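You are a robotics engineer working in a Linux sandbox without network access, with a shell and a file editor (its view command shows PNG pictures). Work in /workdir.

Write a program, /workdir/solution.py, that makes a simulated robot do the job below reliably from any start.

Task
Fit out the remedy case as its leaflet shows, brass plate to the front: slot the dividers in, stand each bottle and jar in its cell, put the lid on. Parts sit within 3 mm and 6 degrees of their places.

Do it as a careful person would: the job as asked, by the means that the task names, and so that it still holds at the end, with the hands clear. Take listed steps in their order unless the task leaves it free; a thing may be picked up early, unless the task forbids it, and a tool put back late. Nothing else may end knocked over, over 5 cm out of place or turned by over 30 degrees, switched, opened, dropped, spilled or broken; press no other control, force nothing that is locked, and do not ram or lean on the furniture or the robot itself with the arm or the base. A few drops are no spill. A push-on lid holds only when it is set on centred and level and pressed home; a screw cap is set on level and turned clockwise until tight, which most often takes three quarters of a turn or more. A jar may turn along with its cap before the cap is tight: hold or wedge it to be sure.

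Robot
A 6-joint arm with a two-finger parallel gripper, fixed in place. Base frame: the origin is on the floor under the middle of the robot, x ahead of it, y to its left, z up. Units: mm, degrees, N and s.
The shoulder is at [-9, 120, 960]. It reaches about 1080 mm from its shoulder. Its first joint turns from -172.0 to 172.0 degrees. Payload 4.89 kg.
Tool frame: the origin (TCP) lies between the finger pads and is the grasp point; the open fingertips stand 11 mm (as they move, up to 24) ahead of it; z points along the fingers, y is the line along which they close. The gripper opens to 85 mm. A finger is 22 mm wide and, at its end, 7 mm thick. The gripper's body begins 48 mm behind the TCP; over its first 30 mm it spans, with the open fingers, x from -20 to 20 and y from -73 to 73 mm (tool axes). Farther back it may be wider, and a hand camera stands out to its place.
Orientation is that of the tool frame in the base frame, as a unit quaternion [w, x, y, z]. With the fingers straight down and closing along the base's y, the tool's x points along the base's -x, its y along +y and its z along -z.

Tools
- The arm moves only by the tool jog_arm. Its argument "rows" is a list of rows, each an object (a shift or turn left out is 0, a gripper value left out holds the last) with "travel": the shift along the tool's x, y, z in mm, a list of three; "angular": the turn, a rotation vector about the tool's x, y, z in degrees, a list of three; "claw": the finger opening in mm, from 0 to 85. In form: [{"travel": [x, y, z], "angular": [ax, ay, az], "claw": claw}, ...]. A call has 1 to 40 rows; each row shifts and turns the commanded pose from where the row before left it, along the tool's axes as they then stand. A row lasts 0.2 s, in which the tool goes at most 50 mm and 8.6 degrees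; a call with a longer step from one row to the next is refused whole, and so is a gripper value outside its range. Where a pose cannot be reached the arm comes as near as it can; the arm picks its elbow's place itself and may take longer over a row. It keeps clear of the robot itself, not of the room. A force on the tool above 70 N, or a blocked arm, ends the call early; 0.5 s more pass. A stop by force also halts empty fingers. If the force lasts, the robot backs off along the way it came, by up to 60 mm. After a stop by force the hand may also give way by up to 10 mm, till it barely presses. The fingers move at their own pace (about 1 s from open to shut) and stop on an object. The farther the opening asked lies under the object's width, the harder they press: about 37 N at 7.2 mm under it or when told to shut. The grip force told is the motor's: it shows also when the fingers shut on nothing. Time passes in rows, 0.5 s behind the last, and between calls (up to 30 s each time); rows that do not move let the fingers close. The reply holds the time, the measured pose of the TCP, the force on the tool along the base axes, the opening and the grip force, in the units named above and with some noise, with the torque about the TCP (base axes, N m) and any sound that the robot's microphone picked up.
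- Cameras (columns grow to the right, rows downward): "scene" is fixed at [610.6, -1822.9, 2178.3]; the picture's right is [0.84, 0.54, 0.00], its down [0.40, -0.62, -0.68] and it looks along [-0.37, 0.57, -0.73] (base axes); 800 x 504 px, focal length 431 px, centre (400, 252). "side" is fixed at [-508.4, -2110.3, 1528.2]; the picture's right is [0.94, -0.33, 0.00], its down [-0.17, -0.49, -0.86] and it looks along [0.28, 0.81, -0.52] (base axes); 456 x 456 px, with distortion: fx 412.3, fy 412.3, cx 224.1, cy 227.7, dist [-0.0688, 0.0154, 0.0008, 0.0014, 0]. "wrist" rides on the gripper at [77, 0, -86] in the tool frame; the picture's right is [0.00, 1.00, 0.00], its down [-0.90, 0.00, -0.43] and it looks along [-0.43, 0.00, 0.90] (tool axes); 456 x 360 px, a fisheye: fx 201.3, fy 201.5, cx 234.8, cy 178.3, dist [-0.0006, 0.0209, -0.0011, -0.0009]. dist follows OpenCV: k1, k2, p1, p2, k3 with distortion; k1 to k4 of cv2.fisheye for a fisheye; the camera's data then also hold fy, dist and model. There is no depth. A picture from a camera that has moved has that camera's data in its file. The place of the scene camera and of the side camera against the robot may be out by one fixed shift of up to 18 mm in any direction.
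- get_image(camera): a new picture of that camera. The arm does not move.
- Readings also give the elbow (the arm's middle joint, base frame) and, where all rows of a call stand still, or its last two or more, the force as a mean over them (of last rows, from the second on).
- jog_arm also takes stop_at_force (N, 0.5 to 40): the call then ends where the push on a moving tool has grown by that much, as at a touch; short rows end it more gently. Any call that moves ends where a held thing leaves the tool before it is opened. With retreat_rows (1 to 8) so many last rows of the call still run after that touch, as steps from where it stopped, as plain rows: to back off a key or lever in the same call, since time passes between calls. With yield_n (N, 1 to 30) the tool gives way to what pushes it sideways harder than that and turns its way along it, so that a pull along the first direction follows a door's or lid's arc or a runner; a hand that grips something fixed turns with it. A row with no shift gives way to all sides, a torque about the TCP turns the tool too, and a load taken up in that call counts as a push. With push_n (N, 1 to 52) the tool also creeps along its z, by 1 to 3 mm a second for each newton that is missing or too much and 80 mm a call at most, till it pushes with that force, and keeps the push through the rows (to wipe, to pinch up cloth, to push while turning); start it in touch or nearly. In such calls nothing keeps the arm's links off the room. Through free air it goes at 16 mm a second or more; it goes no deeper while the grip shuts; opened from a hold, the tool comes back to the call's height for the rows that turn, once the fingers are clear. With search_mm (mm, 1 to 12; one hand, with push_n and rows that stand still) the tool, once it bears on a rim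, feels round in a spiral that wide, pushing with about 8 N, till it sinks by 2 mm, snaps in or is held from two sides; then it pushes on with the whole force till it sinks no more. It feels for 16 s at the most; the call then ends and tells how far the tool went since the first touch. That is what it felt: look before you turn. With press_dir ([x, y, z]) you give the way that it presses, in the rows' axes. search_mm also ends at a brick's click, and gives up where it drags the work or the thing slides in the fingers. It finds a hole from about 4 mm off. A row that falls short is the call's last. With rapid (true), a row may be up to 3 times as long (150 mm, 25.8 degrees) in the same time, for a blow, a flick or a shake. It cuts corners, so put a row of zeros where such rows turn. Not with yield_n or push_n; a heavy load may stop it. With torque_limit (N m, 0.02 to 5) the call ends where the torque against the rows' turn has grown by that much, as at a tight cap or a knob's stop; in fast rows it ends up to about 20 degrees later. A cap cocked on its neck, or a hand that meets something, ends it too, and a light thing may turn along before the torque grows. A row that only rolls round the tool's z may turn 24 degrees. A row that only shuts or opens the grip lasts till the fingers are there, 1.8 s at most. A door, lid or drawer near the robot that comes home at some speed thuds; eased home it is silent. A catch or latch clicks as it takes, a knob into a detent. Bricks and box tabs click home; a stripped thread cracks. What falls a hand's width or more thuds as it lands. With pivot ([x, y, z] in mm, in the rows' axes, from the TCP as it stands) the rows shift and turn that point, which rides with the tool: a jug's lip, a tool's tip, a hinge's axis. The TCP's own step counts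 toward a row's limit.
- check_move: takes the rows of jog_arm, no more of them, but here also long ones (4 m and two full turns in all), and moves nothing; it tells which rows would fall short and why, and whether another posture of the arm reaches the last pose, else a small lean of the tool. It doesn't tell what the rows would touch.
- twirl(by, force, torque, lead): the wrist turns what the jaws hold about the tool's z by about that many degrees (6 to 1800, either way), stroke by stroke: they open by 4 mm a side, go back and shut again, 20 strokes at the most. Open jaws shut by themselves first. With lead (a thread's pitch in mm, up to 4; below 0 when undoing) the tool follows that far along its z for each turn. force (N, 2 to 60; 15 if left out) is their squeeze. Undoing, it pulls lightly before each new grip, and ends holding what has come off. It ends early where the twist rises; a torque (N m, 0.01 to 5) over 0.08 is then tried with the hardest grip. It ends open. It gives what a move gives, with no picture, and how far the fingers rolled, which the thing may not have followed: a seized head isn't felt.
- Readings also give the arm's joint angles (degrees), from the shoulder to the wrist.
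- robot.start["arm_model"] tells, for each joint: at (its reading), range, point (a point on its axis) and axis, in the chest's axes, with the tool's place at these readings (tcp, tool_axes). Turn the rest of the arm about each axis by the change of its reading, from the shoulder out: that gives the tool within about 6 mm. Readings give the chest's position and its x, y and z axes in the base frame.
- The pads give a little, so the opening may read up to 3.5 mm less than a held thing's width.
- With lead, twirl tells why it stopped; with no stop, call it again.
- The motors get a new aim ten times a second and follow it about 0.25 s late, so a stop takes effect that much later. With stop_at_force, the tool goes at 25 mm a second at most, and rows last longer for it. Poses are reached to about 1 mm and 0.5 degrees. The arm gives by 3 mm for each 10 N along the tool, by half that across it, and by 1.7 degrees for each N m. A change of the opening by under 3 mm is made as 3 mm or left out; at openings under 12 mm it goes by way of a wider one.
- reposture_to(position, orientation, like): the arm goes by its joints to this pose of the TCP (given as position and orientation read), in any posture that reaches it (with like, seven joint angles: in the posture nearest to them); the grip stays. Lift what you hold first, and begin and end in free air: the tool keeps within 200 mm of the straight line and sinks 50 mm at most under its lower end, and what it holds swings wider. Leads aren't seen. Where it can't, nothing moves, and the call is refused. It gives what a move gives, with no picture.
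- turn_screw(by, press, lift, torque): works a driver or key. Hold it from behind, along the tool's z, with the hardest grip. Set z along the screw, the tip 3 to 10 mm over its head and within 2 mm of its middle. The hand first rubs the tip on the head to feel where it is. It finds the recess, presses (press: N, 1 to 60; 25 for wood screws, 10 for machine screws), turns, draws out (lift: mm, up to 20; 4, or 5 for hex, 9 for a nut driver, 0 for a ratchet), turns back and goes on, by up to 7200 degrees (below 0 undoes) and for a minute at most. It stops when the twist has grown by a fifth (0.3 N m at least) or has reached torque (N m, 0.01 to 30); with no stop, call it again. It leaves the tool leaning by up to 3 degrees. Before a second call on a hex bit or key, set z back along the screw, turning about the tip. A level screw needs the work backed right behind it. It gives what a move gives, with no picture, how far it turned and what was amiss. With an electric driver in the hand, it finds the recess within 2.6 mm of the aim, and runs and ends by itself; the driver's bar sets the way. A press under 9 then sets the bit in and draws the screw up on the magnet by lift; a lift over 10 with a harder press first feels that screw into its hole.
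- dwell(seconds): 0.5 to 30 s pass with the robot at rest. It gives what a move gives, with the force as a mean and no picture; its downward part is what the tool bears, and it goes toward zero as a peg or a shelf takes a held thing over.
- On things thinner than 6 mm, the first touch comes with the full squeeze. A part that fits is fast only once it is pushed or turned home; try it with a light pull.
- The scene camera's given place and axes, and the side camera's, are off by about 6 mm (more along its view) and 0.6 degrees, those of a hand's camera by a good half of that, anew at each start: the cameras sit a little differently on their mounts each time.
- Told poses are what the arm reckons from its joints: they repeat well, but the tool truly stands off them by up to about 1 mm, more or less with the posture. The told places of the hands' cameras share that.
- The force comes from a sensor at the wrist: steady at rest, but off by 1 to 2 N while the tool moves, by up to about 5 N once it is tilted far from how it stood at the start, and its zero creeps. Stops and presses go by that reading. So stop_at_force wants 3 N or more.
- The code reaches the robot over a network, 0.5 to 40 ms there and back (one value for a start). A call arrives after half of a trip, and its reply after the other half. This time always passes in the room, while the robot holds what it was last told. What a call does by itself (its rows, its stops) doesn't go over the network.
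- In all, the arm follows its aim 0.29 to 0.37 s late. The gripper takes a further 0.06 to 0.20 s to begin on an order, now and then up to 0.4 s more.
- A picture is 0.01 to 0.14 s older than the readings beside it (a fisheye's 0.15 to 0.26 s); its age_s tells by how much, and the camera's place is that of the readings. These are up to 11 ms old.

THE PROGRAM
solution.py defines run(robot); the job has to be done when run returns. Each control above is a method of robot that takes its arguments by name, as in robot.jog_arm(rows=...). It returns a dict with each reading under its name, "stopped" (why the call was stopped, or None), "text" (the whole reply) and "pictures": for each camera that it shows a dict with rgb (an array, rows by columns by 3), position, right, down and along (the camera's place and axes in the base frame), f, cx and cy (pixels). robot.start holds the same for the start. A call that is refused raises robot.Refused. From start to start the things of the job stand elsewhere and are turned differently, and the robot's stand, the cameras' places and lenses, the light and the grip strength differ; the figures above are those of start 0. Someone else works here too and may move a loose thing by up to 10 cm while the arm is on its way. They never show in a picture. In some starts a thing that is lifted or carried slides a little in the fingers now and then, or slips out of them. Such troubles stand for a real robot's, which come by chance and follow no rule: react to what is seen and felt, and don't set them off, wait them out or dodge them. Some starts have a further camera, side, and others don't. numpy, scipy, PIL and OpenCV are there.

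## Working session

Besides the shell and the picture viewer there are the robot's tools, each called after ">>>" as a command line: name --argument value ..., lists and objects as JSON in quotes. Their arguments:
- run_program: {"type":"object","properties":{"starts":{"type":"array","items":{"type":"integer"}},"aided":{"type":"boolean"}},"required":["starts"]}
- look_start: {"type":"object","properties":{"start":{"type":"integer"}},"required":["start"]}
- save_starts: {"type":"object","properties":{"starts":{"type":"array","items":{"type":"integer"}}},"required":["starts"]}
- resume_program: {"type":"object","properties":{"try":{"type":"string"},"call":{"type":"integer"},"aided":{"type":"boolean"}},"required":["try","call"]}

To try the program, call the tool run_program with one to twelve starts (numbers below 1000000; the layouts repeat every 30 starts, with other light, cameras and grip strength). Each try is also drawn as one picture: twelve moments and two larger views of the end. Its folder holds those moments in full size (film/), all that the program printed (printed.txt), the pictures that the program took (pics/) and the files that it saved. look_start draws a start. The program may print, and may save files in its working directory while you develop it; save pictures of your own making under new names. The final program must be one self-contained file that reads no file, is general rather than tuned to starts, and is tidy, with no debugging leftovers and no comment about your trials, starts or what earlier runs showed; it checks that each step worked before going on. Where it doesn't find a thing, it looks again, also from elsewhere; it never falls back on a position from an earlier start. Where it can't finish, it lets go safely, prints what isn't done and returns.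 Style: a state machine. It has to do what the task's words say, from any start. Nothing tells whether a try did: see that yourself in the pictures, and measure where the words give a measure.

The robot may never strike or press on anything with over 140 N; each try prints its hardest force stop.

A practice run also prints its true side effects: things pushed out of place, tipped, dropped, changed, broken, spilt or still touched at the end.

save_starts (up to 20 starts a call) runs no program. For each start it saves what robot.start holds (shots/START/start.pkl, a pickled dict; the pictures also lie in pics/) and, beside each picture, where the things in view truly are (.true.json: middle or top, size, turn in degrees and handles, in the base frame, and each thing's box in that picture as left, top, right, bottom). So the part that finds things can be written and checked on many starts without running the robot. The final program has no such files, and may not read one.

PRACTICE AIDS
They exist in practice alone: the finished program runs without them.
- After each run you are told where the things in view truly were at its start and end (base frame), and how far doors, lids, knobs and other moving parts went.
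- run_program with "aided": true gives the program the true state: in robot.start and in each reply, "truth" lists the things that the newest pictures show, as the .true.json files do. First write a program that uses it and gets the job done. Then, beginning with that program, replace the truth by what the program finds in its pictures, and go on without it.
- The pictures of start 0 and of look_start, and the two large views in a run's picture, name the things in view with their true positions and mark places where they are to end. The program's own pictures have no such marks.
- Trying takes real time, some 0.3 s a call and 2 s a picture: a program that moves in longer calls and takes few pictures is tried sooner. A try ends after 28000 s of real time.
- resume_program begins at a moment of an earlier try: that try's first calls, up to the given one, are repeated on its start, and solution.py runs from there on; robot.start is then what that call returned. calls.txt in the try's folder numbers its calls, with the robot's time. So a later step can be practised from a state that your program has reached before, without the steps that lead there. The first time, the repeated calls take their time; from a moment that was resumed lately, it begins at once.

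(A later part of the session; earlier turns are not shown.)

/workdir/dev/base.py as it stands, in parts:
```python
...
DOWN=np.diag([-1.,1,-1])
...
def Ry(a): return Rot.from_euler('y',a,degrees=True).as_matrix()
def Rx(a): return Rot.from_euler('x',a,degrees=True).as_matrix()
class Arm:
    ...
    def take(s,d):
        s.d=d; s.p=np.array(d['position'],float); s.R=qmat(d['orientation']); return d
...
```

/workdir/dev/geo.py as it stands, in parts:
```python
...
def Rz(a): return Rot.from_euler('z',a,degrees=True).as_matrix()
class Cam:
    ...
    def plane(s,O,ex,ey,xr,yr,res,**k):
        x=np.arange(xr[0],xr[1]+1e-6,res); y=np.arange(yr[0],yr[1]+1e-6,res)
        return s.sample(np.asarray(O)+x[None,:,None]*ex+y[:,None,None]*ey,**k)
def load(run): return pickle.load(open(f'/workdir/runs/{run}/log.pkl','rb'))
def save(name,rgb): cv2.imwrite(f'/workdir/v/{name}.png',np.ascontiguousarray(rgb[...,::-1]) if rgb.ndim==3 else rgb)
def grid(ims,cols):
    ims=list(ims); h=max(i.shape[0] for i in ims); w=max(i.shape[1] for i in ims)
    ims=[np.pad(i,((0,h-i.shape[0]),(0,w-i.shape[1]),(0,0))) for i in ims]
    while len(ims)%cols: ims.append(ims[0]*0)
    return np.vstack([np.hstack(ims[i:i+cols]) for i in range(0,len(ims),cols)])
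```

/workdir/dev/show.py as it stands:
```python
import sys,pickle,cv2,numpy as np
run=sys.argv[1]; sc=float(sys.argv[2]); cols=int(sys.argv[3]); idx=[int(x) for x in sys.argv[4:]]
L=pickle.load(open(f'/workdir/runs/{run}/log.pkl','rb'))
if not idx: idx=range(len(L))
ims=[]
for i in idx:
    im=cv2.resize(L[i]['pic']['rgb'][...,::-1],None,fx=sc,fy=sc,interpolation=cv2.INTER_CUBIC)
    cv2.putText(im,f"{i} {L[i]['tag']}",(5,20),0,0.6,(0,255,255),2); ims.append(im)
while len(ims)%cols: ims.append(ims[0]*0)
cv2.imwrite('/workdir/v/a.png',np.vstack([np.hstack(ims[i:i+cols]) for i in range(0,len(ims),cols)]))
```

View /workdir/v/a.png

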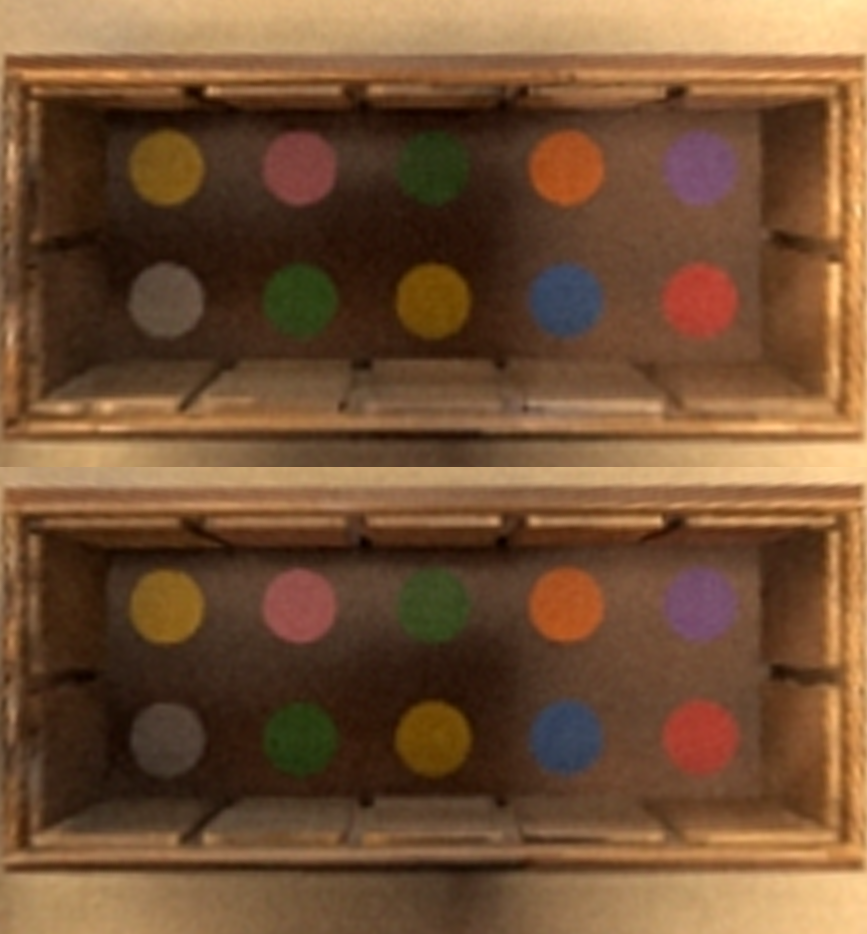

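```bash
cd /workdir/dev; cat > tomo.py <<'EOF'
from dotsfit import *
def section(cams,O,ea,eb,el,ar,br,ls,res=0.1,power=1):
    """edge evidence in the plane (ea, eb), for edges running along el."""
    tot=0; outs=[]
    for c in cams:
        img=np.sqrt(c.rgb.astype(np.float32))
        s=np.mean([c.plane(O+l*el,ea,eb,ar,br,res,img=img) for l in ls],0)
        g=np.sqrt((ndi.gaussian_filter(s,(1,1,0),order=(1,0,0))**2+ndi.gaussian_filter(s,(1,1,0),order=(0,1,0))**2).sum(-1))
        m=ndi.maximum_filter(g,7); g=np.where(m>0,(g/(m+1e-9))**12*np.minimum(m/0.08,1),0)
        tot=tot+g
    im=np.clip(tot/np.percentile(tot,99.9),0,1)**power*255
    im=cv2.cvtColor(im[::-1].astype(np.uint8),cv2.COLOR_GRAY2RGB)
    return ticks(im,ar,br,res,flip=True)
def ticks(im,ar,br,res,flip=False,step=5):
    im=np.ascontiguousarray(im)
    for a in range(int(np.ceil(ar[0]/step)*step),int(ar[1])+1,step):
        u=int(round((a-ar[0])/res)); cv2.line(im,(u,0),(u,8),(0,255,0)); cv2.putText(im,str(a),(u-10,22),0,0.4,(0,255,0))
        for b in range(int(np.ceil(br[0]/step)*step),int(br[1])+1,step):
            v=int(round((b-br[0])/res)); v=im.shape[0]-1-v if flip else v
            cv2.circle(im,(u,v),1,(255,0,0),-1)
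    for b in range(int(np.ceil(br[0]/step)*step),int(br[1])+1,step):
        v=int(round((b-br[0])/res)); v=im.shape[0]-1-v if flip else v
        cv2.putText(im,str(b),(2,v+4),0,0.4,(0,255,0))
    return im
EOF
cat > t3.py <<'EOF'
from tomo import *
L=load('005_start2'); x=np.load('x5.npy'); cams=[Cam(l['pic'],x[4:]) for l in L]
F=Rz(x[2]); O=np.r_[x[:2],752]; ex,ey,ez=F.T
ims=[]
r=0.1
ims.append(section([cams[i] for i in (0,1,2,3,4,5,10,11,12,13,14,17,19)],O,ex,ez,ey,(30,60),(30,65),np.arange(-10,11,2.),0.06,2))
ims.append(section([cams[i] for i in (0,1,2,3,4,5,10,12,13,14,17,18,19)],O,-ex,ez,ey,(30,60),(30,65),np.arange(-10,11,2.),0.06,2))
ims.append(section([cams[i] for i in (0,1,2,3,4,5,6,7,8,9,13,14,15,16)],O,-ey,ez,ex,(90,120),(30,65),np.r_[-25:-8:2.,8:25:2],0.06,2))
a=grid(ims,3)
b=ticks(cams[12].plane(O+ex*38.5,ey,ez,(-70,30),(0,65),0.1)[::-1],(-70,30),(0,65),0.1,True)
save('a',grid([a,b],1))
EOF
python3 t3.py
```

```text
(no output)
```

View /workdir/v/a.png

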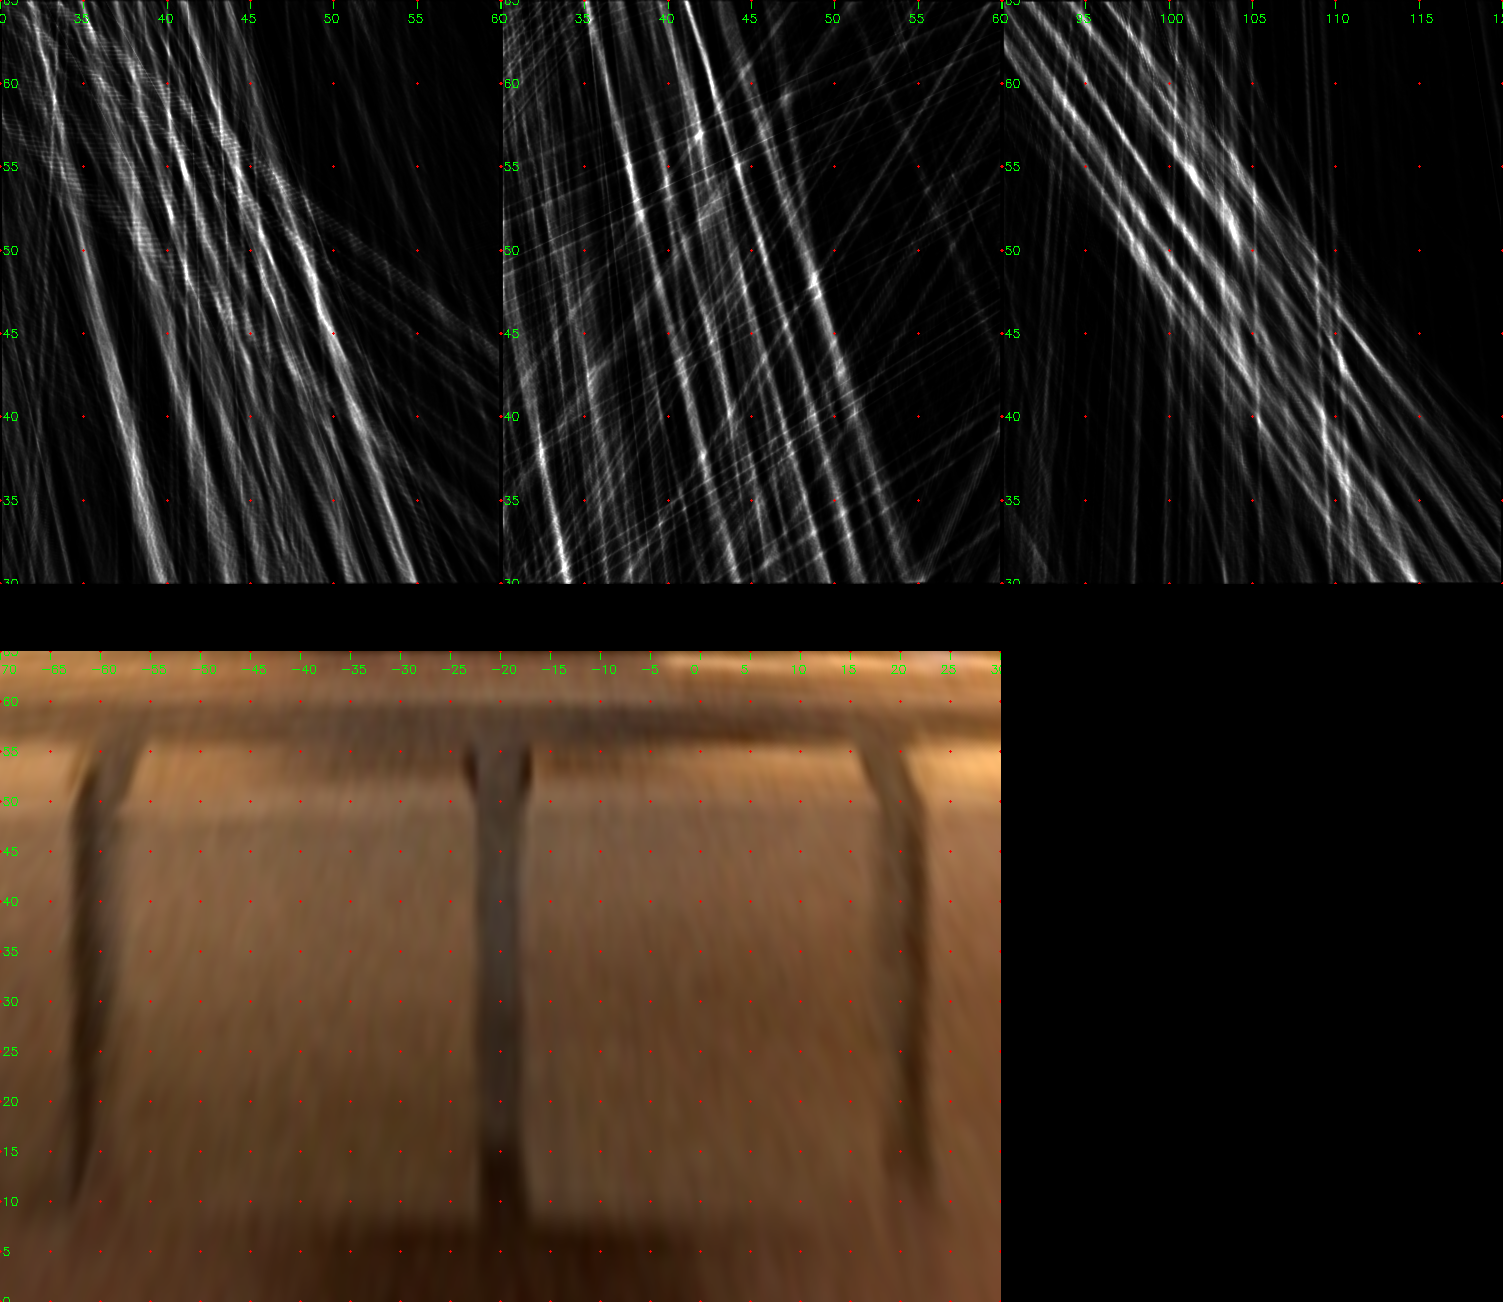

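```bash
cd /workdir; python3 dev/show.py 005_start2 2 2 23 25 26 28
```

```text
(no output)
```

View /workdir/v/a.png

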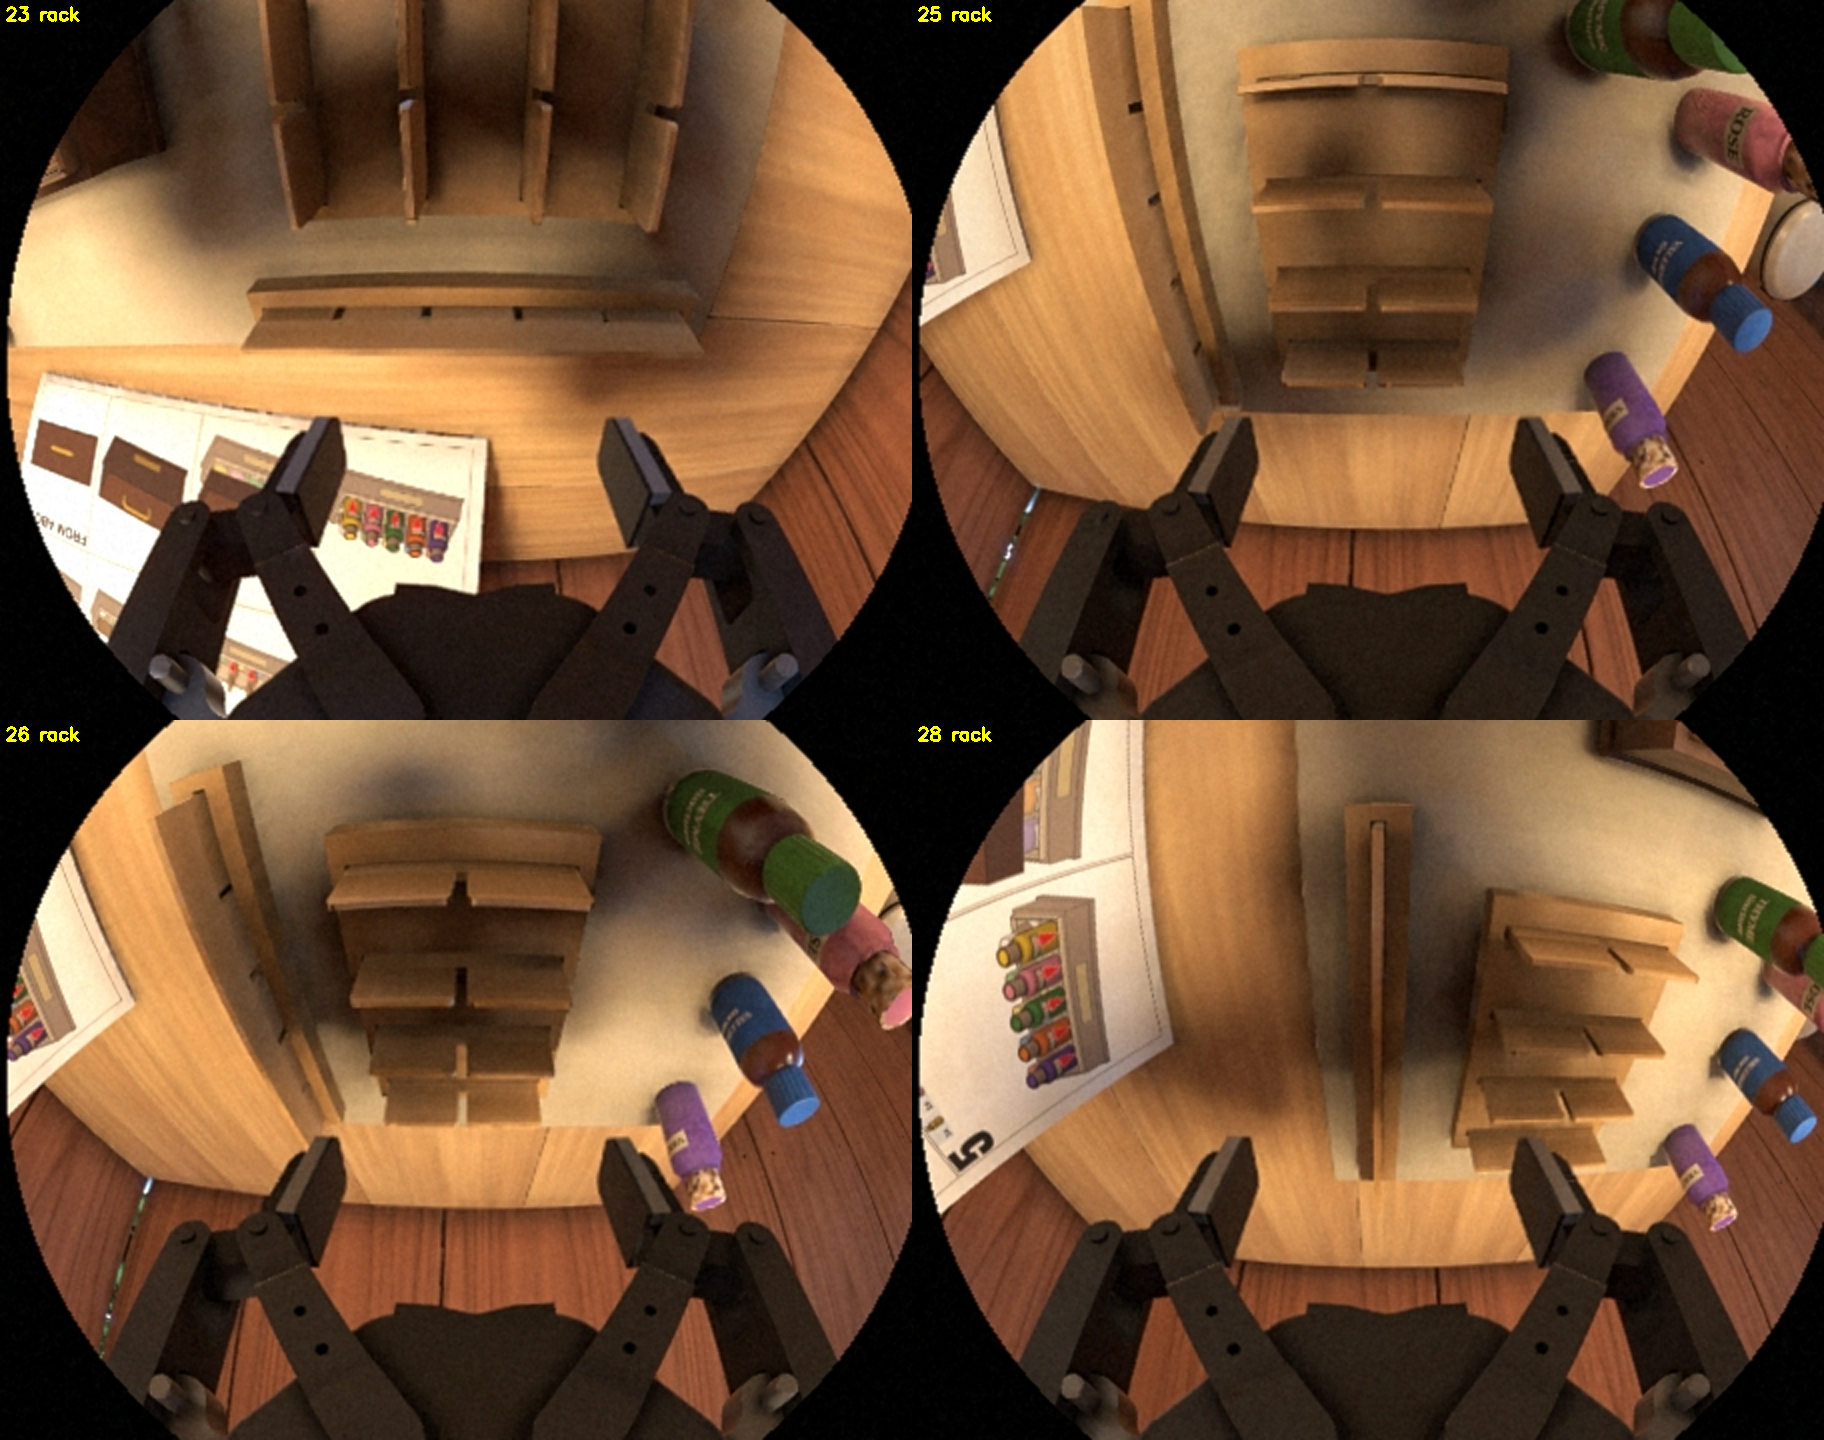

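```bash
cd /workdir/dev; cat > ex3.py <<'EOF'
def run(robot):
    a=Arm(robot)
    F=Rz(-7.44); O=np.array([671.3,0,0.])
    def W(x,y,z): return O+F@np.array([x,y,z])
    def T(yaw=0,tilt=0,roll=0): return F@Rz(yaw)@Ry(-tilt)@Rx(roll)@DOWN
    cp,cR=a.p.copy(),a.R.copy()
    def mv(p,R,settle=0,step=45,**k):
        nonlocal cp,cR
        a.p,a.R=cp,cR
        rows=a.rows([(p,R)],step)+[{}]*settle
        d=a.take(robot.jog_arm(rows=rows,**k)); cp,cR=p,R
        print(F.T@(p-O),'err',F.T@(a.p-p),F.T@np.degrees(Rot.from_matrix(a.R@R.T).as_rotvec()),d['joint angles'],d['ft_force'],d['clock'],d['stopped'])
    mv(W(0,0,900),T()); mv(W(0,0,900),T()); mv(W(0,0,900),T(),3)
    for y in (0.3,0.6,0.9,1.2,1.5,1.2,0.9,0.6,0.3,0,-0.3,-0.6): mv(W(0,y,900),T())
    for y in (0.3,0.6,0.9,1.2,1.5,1.2,0.9,0.6,0.3,0,-0.3,-0.6): mv(W(y,0,900),T())
    for y in (0.3,0.6,0.9,1.2,0.9,0.6,0.3,0,-0.3,-0.6): mv(W(0,0,900),T(y))
    for p in [(0,0,850),(0,0,900),(0,0,850),(50,250,900),(50,250,850),(0,0,900),(0,0,880),(0,0,860),(0,0,840),(-100,-250,900),(0,0,900),(0,0,880),(0,0,860),(0,0,840)]: mv(W(*p),T())
    mv(W(0,0,900),T(90));mv(W(0,0,860),T(90));mv(W(0,0,900),T(-90));mv(W(0,0,860),T(-90));mv(W(0,0,900),T());mv(W(0,0,860),T())
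    for c in (40,20,14,10,5,0,12,85):
        d=robot.jog_arm(rows=[{'claw':c}]); print(c,d['opening'],d['grasp_force'],d['clock'])
    print(robot.check_move(rows=[{'travel':[-600,0,0]}])['text'])
    print(robot.check_move(rows=[{'travel':[-60,0,0]}]))
EOF
cat base.py ex3.py > ../solution.py
```

```text
(no output)
```

>>> run_program --starts '[2]'

```text
start 2: the program ran to its end; ended at 79 s after 67 calls; force stops 0; side effects: none; picture: runs/006_start2/film.png
truly, at the start (base frame, mm): short divider middle [747.0, 302.0, 775.0], turned -98.0 degrees; short divider middle [742.0, 263.0, 775.0], turned -98.0 degrees; short divider middle [736.0, 223.0, 775.0], turned -98.0 degrees; short divider middle [731.0, 183.0, 775.0], turned -98.0 degrees; long divider middle [831.0, 231.0, 775.0], turned -98.0 degrees; hawthorn tincture bottle middle [518.0, -142.0, 791.0], turned -14.0 degrees; valerian tincture bottle middle [595.0, 262.0, 791.0], turned -98.0 degrees; arnica tincture bottle middle [589.0, -272.0, 791.0], turned -98.0 degrees; thyme tincture bottle middle [638.0, 166.0, 791.0], turned -98.0 degrees; yarrow tincture bottle middle [517.0, -323.0, 791.0], turned -98.0 degrees; corked violet jar middle [607.0, 351.0, 792.0], turned -98.0 degrees; corked marigold jar middle [586.0, -332.0, 792.0], turned -98.0 degrees; corked sage jar middle [533.0, -204.0, 792.0], turned -98.0 degrees; corked rose jar middle [582.0, 198.0, 792.0], turned -98.0 degrees; corked linden jar middle [590.0, -196.0, 792.0], turned 29.0 degrees; case lid middle [726.0, -265.0, 796.0], turned -98.0 degrees
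truly, at the end (base frame, mm): short divider middle [747.0, 302.0, 775.0], turned -98.0 degrees; short divider middle [742.0, 263.0, 775.0], turned -98.0 degrees; short divider middle [736.0, 223.0, 775.0], turned -98.0 degrees; short divider middle [731.0, 183.0, 775.0], turned -98.0 degrees; long divider middle [831.0, 231.0, 775.0], turned -98.0 degrees; hawthorn tincture bottle middle [518.0, -142.0, 791.0], turned -14.0 degrees; valerian tincture bottle middle [595.0, 262.0, 791.0], turned -98.0 degrees; arnica tincture bottle middle [589.0, -272.0, 791.0], turned -98.0 degrees; thyme tincture bottle middle [638.0, 166.0, 791.0], turned -98.0 degrees; yarrow tincture bottle middle [517.0, -323.0, 791.0], turned -98.0 degrees; corked violet jar middle [607.0, 351.0, 792.0], turned -98.0 degrees; corked marigold jar middle [586.0, -332.0, 792.0], turned -98.0 degrees; corked sage jar middle [533.0, -204.0, 792.0], turned -98.0 degrees; corked rose jar middle [582.0, 198.0, 792.0], turned -98.0 degrees; corked linden jar middle [590.0, -196.0, 792.0], turned 29.0 degrees; case lid middle [726.0, -265.0, 796.0], turned -98.0 degrees
one
[ 50. 250. 850.] err [-0.47  0.12 -0.1 ] [0.1  0.24 0.1 ] [8.6, 40.9, 0.0, 77.8, 118.6, 89.8, 16.0] [0.4, -0.3, -0.1] 41.1 None
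[  0.   0. 900.] err [ 0.1   0.01 -0.1 ] [0.34 0.14 0.1 ] [-12.8, 22.9, 0.0, 99.4, 122.2, 89.7, -5.5] [0.3, 0.2, -0.2] 43.0 None
[  0.   0. 880.] err [ 0.36  0.35 -0.5 ] [0.1  0.24 0.1 ] [-12.7, 24.5, 0.0, 100.5, 124.8, 89.9, -5.4] [0.2, 0.2, -0.1] 43.9 None
[  0.   0. 860.] err [ 0.26  0.34 -0.4 ] [0.1  0.24 0.1 ] [-12.7, 26.1, 0.0, 101.5, 127.4, 89.9, -5.4] [0.1, -0.3, 0.3] 44.8 None
[  0.   0. 840.] err [ 0.37  0.25 -0.3 ] [0.1  0.24 0.1 ] [-12.7, 27.9, 0.0, 102.5, 130.1, 89.9, -5.4] [0.3, 0.1, 0.0] 45.6 None
[-100. -250.  900.] err [-0.2  -0.58 -0.2 ] [0.34 0.14 0.22] [-40.7, 13.8, 0.0, 112.3, 125.8, 89.8, -33.4] [0.0, 0.0, -0.5] 47.7 None
[  0.   0. 900.] err [ 0.46 -0.44 -0.1 ] [ 0.    0.   -0.01] [-12.7, 22.9, 0.0, 99.4, 122.3, 90.0, -5.3] [0.0, -0.1, -0.7] 50.6 None
[  0.   0. 880.] err [-0.04  0.3  -0.1 ] [ 0.    0.   -0.01] [-12.6, 24.4, 0.0, 100.7, 125.1, 90.0, -5.3] [0.1, -0.3, 0.4] 52.4 None
[  0.   0. 860.] err [-0.22  0.17 -0.1 ] [ 0.    0.   -0.01] [-12.6, 26.0, 0.0, 101.7, 127.7, 90.0, -5.3] [0.2, -0.2, 0.0] 53.3 None
[  0.   0. 840.] err [0.27 0.24 0.4 ] [ 0.    0.   -0.01] [-12.6, 27.7, 0.0, 102.6, 130.4, 90.0, -5.3] [0.3, 0.1, 0.2] 54.2 None
[  0.   0. 900.] err [-0.46  0.44  0.2 ] [ 0.25 -0.07  0.06] [-12.7, 22.8, 0.0, 99.6, 122.4, 89.8, -95.3] [0.1, -0.3, -0.4] 57.3 None
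[  0.   0. 860.] err [-0.55  0.33 -0.4 ] [ 0.16  0.01 -0.1 ] [-12.7, 26.0, 0.0, 101.8, 127.8, 89.8, -95.2] [0.1, -0.2, 0.1] 58.2 None
[  0.   0. 900.] err [ 0.06 -0.5  -1.2 ] [-0.1   0.24  0.06] [-12.7, 23.0, 0.0, 99.3, 122.2, 90.1, 84.8] [0.1, 0.4, -0.5] 63.5 None
[  0.   0. 860.] err [-0.38  0.56 -0.7 ] [-0.1   0.24  0.15] [-12.6, 26.1, 0.0, 101.6, 127.5, 90.1, 84.7] [0.0, 0.4, 0.0] 64.3 None
[  0.   0. 900.] err [-0.15 -0.42 -1.9 ] [-0.1  -0.24 -0.13] [-12.7, 22.9, 0.0, 99.7, 122.8, 90.1, -5.0] [-0.1, 0.0, -0.6] 67.4 None
[  0.   0. 860.] err [ 0.1   0.01 -1.5 ] [-0.11 -0.12 -0.24] [-12.7, 26.1, 0.0, 101.9, 128.0, 90.1, -5.0] [0.1, -0.2, -0.2] 68.3 None
40 40.0 0.0 69.8
20 20.0 0.0 71.1
14 14.0 0.0 72.2
10 10.0 0.1 73.3
5 4.4 0.1 74.4
0 0.0 33.1 75.5
12 12.0 0.0 76.8
85 85.2 0.1 78.7
would fall short: row 1 (row 1: joint 3 at its end (1 is at the shoulder); short by 295.0 mm and 0.0 degrees; no clear posture reaches the last pose from here)
{'stopped': None, 'text': 'every row is in reach', 'every row is in reach': '', 'pictures': {}}
```

```bash
cd /workdir; head -40 runs/006_start2/printed.txt | cut -c1-150
```

```text
[  0.   0. 900.] err [-0.42  0.15  0.1 ] [-0.02  0.34  0.22] [-12.6, 22.9, 0.0, 99.3, 121.9, 90.0, -5.3] [0.0, -0.4, -0.2] 1.9 None
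[  0.   0. 900.] err [-0.37 -0.25  0.3 ] [0.1  0.24 0.22] [-12.7, 22.9, 0.0, 99.4, 122.1, 89.9, -5.4] [0.0, -0.5, 0.0] 2.8 None
[  0.   0. 900.] err [-0.37 -0.25  0.3 ] [0.1  0.24 0.22] [-12.7, 22.9, 0.0, 99.4, 122.1, 89.9, -5.4] [0.0, -0.3, 0.0] 4.3 None
[  0.    0.3 900. ] err [-0.37 -0.55  0.3 ] [0.1  0.24 0.22] [-12.7, 22.9, 0.0, 99.4, 122.1, 89.9, -5.4] [-0.4, -0.1, 0.0] 5.2 None
[  0.    0.6 900. ] err [ 0.37 -0.35  0.1 ] [0.1  0.24 0.22] [-12.7, 23.0, 0.0, 99.2, 122.0, 89.9, -5.4] [-0.2, -0.6, 0.2] 6.1 None
[  0.    0.9 900. ] err [ 0.37 -0.65  0.1 ] [0.1  0.24 0.22] [-12.7, 23.0, 0.0, 99.2, 122.0, 89.9, -5.4] [-0.1, -0.7, 0.1] 7.0 None
[  0.    1.2 900. ] err [ 0.25 -0.06  0.1 ] [0.1  0.24 0.22] [-12.6, 22.9, 0.0, 99.3, 122.0, 89.9, -5.3] [0.1, -0.6, 0.1] 7.9 None
[  0.    1.5 900. ] err [ 0.17 -0.47  0.  ] [0.1  0.24 0.22] [-12.6, 22.9, 0.0, 99.3, 122.0, 89.9, -5.3] [0.0, -0.3, 0.4] 8.8 None
[  0.    1.2 900. ] err [ 0.25 -0.06  0.  ] [0.1  0.24 0.22] [-12.6, 22.9, 0.0, 99.3, 122.0, 89.9, -5.3] [0.0, -0.5, 0.0] 9.7 None
[  0.    0.9 900. ] err [0.25 0.24 0.  ] [0.1  0.24 0.22] [-12.6, 22.9, 0.0, 99.3, 122.0, 89.9, -5.3] [0.0, -0.2, 0.1] 10.6 None
[  0.    0.6 900. ] err [ 0.48 -0.44  0.  ] [0.1  0.24 0.22] [-12.7, 23.0, 0.0, 99.2, 122.0, 89.9, -5.4] [0.0, -0.4, 0.1] 11.4 None
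[  0.    0.3 900. ] err [ 0.48 -0.14  0.1 ] [0.1  0.24 0.22] [-12.7, 23.0, 0.0, 99.2, 122.0, 89.9, -5.4] [0.1, -0.7, 0.2] 12.3 None
[  0.   0. 900.] err [0.48 0.16 0.  ] [0.1  0.24 0.22] [-12.7, 23.0, 0.0, 99.2, 122.0, 89.9, -5.4] [0.1, -0.5, 0.0] 13.2 None
[ -0.   -0.3 900. ] err [ 0.2  -0.48  0.2 ] [0.1  0.24 0.22] [-12.8, 22.9, 0.0, 99.3, 122.0, 89.9, -5.5] [-0.3, 0.1, 0.1] 14.1 None
[ -0.   -0.6 900. ] err [ 0.2  -0.18  0.2 ] [0.1  0.24 0.22] [-12.8, 22.9, 0.0, 99.3, 122.0, 89.9, -5.5] [0.0, -0.4, 0.2] 15.0 None
[  0.3  -0.  900. ] err [-0.1  -0.78  0.2 ] [0.1  0.24 0.22] [-12.8, 22.9, 0.0, 99.3, 122.0, 89.9, -5.5] [0.0, -0.3, -0.3] 15.9 None
[  0.6   0.  900. ] err [-0.4  -0.78  0.2 ] [0.1  0.24 0.22] [-12.8, 22.9, 0.0, 99.3, 122.0, 89.9, -5.5] [0.0, -0.3, 0.1] 16.8 None
[  0.9  -0.  900. ] err [ 0.34 -0.24  0.1 ] [0.1  0.24 0.22] [-12.7, 23.1, 0.0, 99.1, 122.0, 89.9, -5.4] [-0.3, -0.5, -0.3] 17.7 None
[  1.2   0.  900. ] err [ 0.04 -0.24  0.1 ] [0.1  0.24 0.22] [-12.7, 23.0, 0.0, 99.1, 122.0, 89.9, -5.4] [-0.1, -0.6, 0.0] 18.6 None
[  1.5   0.  900. ] err [-0.26 -0.24  0.1 ] [0.1  0.24 0.22] [-12.7, 23.0, 0.0, 99.1, 122.0, 89.9, -5.4] [0.0, -0.7, 0.0] 19.5 None
[  1.2   0.  900. ] err [ 0.04 -0.24  0.1 ] [0.1  0.24 0.22] [-12.7, 23.0, 0.0, 99.1, 122.0, 89.9, -5.4] [0.1, -0.3, 0.4] 20.4 None
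[  0.9  -0.  900. ] err [ 0.34 -0.24  0.1 ] [0.1  0.24 0.22] [-12.7, 23.0, 0.0, 99.1, 122.0, 89.9, -5.4] [-0.1, -0.4, 0.1] 21.3 None
[  0.6   0.  900. ] err [ 0.64 -0.24  0.1 ] [0.1  0.24 0.22] [-12.7, 23.0, 0.0, 99.1, 122.0, 89.9, -5.4] [-0.1, -0.2, 0.1] 22.2 None
[  0.3  -0.  900. ] err [-0.1  -0.78  0.3 ] [0.1  0.24 0.22] [-12.8, 22.9, 0.0, 99.3, 122.0, 89.9, -5.5] [-0.1, -0.4, 0.2] 23.1 None
[  0.   0. 900.] err [-0.11  0.09  0.3 ] [0.1  0.24 0.22] [-12.7, 22.9, 0.0, 99.3, 122.0, 89.9, -5.4] [0.2, -0.3, -0.2] 23.9 None
[ -0.3   0.  900. ] err [ 0.33 -0.2   0.2 ] [0.1  0.24 0.22] [-12.7, 22.9, 0.0, 99.3, 122.0, 89.9, -5.4] [-0.1, -0.3, -0.1] 24.8 None
[ -0.6  -0.  900. ] err [ 0.63 -0.2   0.2 ] [0.1  0.24 0.22] [-12.7, 22.9, 0.0, 99.3, 122.0, 89.9, -5.4] [0.0, -0.4, -0.2] 25.7 None
[  0.   0. 900.] err [ 0.03 -0.2   0.2 ] [ 0.1   0.24 -0.08] [-12.7, 22.9, 0.0, 99.3, 122.0, 89.9, -5.4] [-0.1, -0.3, -0.3] 26.6 None
[  0.   0. 900.] err [ 0.03 -0.2   0.2 ] [0.1  0.24 0.07] [-12.7, 22.9, 0.0, 99.3, 122.0, 89.9, -5.9] [-0.1, -0.3, -0.1] 27.5 None
[  0.   0. 900.] err [ 0.03 -0.2   0.2 ] [ 0.1   0.24 -0.23] [-12.7, 22.9, 0.0, 99.3, 122.0, 89.9, -5.9] [-0.1, -0.4, -0.1] 28.4 None
[  0.   0. 900.] err [ 0.03 -0.2   0.2 ] [ 0.1   0.24 -0.07] [-12.7, 22.9, 0.0, 99.3, 122.0, 89.9, -6.4] [0.2, -0.6, 0.0] 29.3 None
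[  0.   0. 900.] err [ 0.03 -0.2   0.2 ] [0.1  0.24 0.23] [-12.7, 22.9, 0.0, 99.3, 122.0, 89.9, -6.4] [0.1, -0.5, -0.2] 30.2 None
[  0.   0. 900.] err [ 0.03 -0.2   0.2 ] [0.1  0.24 0.07] [-12.7, 22.9, 0.0, 99.3, 122.0, 89.9, -5.9] [-0.2, -0.4, -0.2] 31.1 None
[  0.   0. 900.] err [ 0.03 -0.2   0.2 ] [0.1  0.24 0.37] [-12.7, 22.9, 0.0, 99.3, 122.0, 89.9, -5.9] [-0.2, -0.5, 0.3] 32.0 None
[  0.   0. 900.] err [ 0.03 -0.2   0.3 ] [0.1  0.24 0.1 ] [-12.7, 22.9, 0.0, 99.3, 122.0, 89.9, -5.4] [0.1, -0.6, -0.1] 32.9 None
[  0.   0. 900.] err [ 0.03 -0.2   0.3 ] [ 0.1   0.24 -0.06] [-12.7, 22.9, 0.0, 99.3, 122.0, 89.9, -4.9] [-0.1, -0.3, -0.1] 33.8 None
[  0.   0. 900.] err [ 0.03 -0.2   0.3 ] [0.1  0.24 0.24] [-12.7, 22.9, 0.0, 99.3, 122.0, 89.9, -4.9] [0.0, -0.3, -0.1] 34.6 None
[  0.   0. 850.] err [ 0.36 -0.46 -0.1 ] [0.1  0.24 0.1 ] [-12.7, 27.0, 0.0, 102.0, 128.7, 89.9, -5.4] [0.1, -0.1, -0.2] 35.8 None
[  0.   0. 900.] err [ 0.22 -0.17  0.3 ] [0.11 0.12 0.1 ] [-12.7, 22.9, 0.0, 99.3, 122.0, 89.9, -5.4] [-0.1, 0.5, -0.4] 36.8 None
[  0.   0. 850.] err [ 0.21 -0.07 -0.2 ] [0.1  0.24 0.1 ] [-12.7, 27.0, 0.0, 102.0, 128.7, 89.9, -5.4] [0.2, -0.3, -0.1] 37.9 None
```

```bash
cd /workdir/dev; cat > t4.py <<'EOF'
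from tomo import *
L=load('005_start2'); x=np.load('x5.npy'); cams=[Cam(l['pic'],x[4:]) for l in L]
print(np.array([l['R'].T@(l['pic']['position']-l['p']) for l in L]).mean(0),np.array([l['R'].T@(l['pic']['position']-l['p']) for l in L]).std(0))
print(np.mean([np.degrees(Rot.from_matrix(l['R'].T@Cam(l['pic']).A0).as_rotvec()) for l in L],0))
F=Rz(x[2]); O=np.r_[x[:2],752]; ex,ey,ez=F.T
def side(cam,p):
    p=np.r_[p,752]; d=p-cam.c; d[2]=0; d/=np.linalg.norm(d); e=np.cross(d,[0,0,1])
    return ticks(cam.plane(p,e,np.array([0,0,1.]),(-25,25),(-10,95),0.15)[::-1],(-25,25),(-10,95),0.15,True)
ims=[side(cams[18],(638,166)),side(cams[18],(590,-196)),side(cams[26],(607,351)),side(cams[26],(595,262))]
a=grid(ims,4)
b=[ticks(cams[i].plane(O+ez*z,ey,ex,(135,365),(-30,150),0.33),(135,365),(-30,150),0.33,step=10) for i,z in ((22,43),(24,18))]
save('a',grid([a,grid(b,2)],1))
EOF
python3 t4.py
```

```text
[ 77.59  -0.46 -86.61] [0.16 0.16 0.21]
[-20.06 -20.01  88.25]
```

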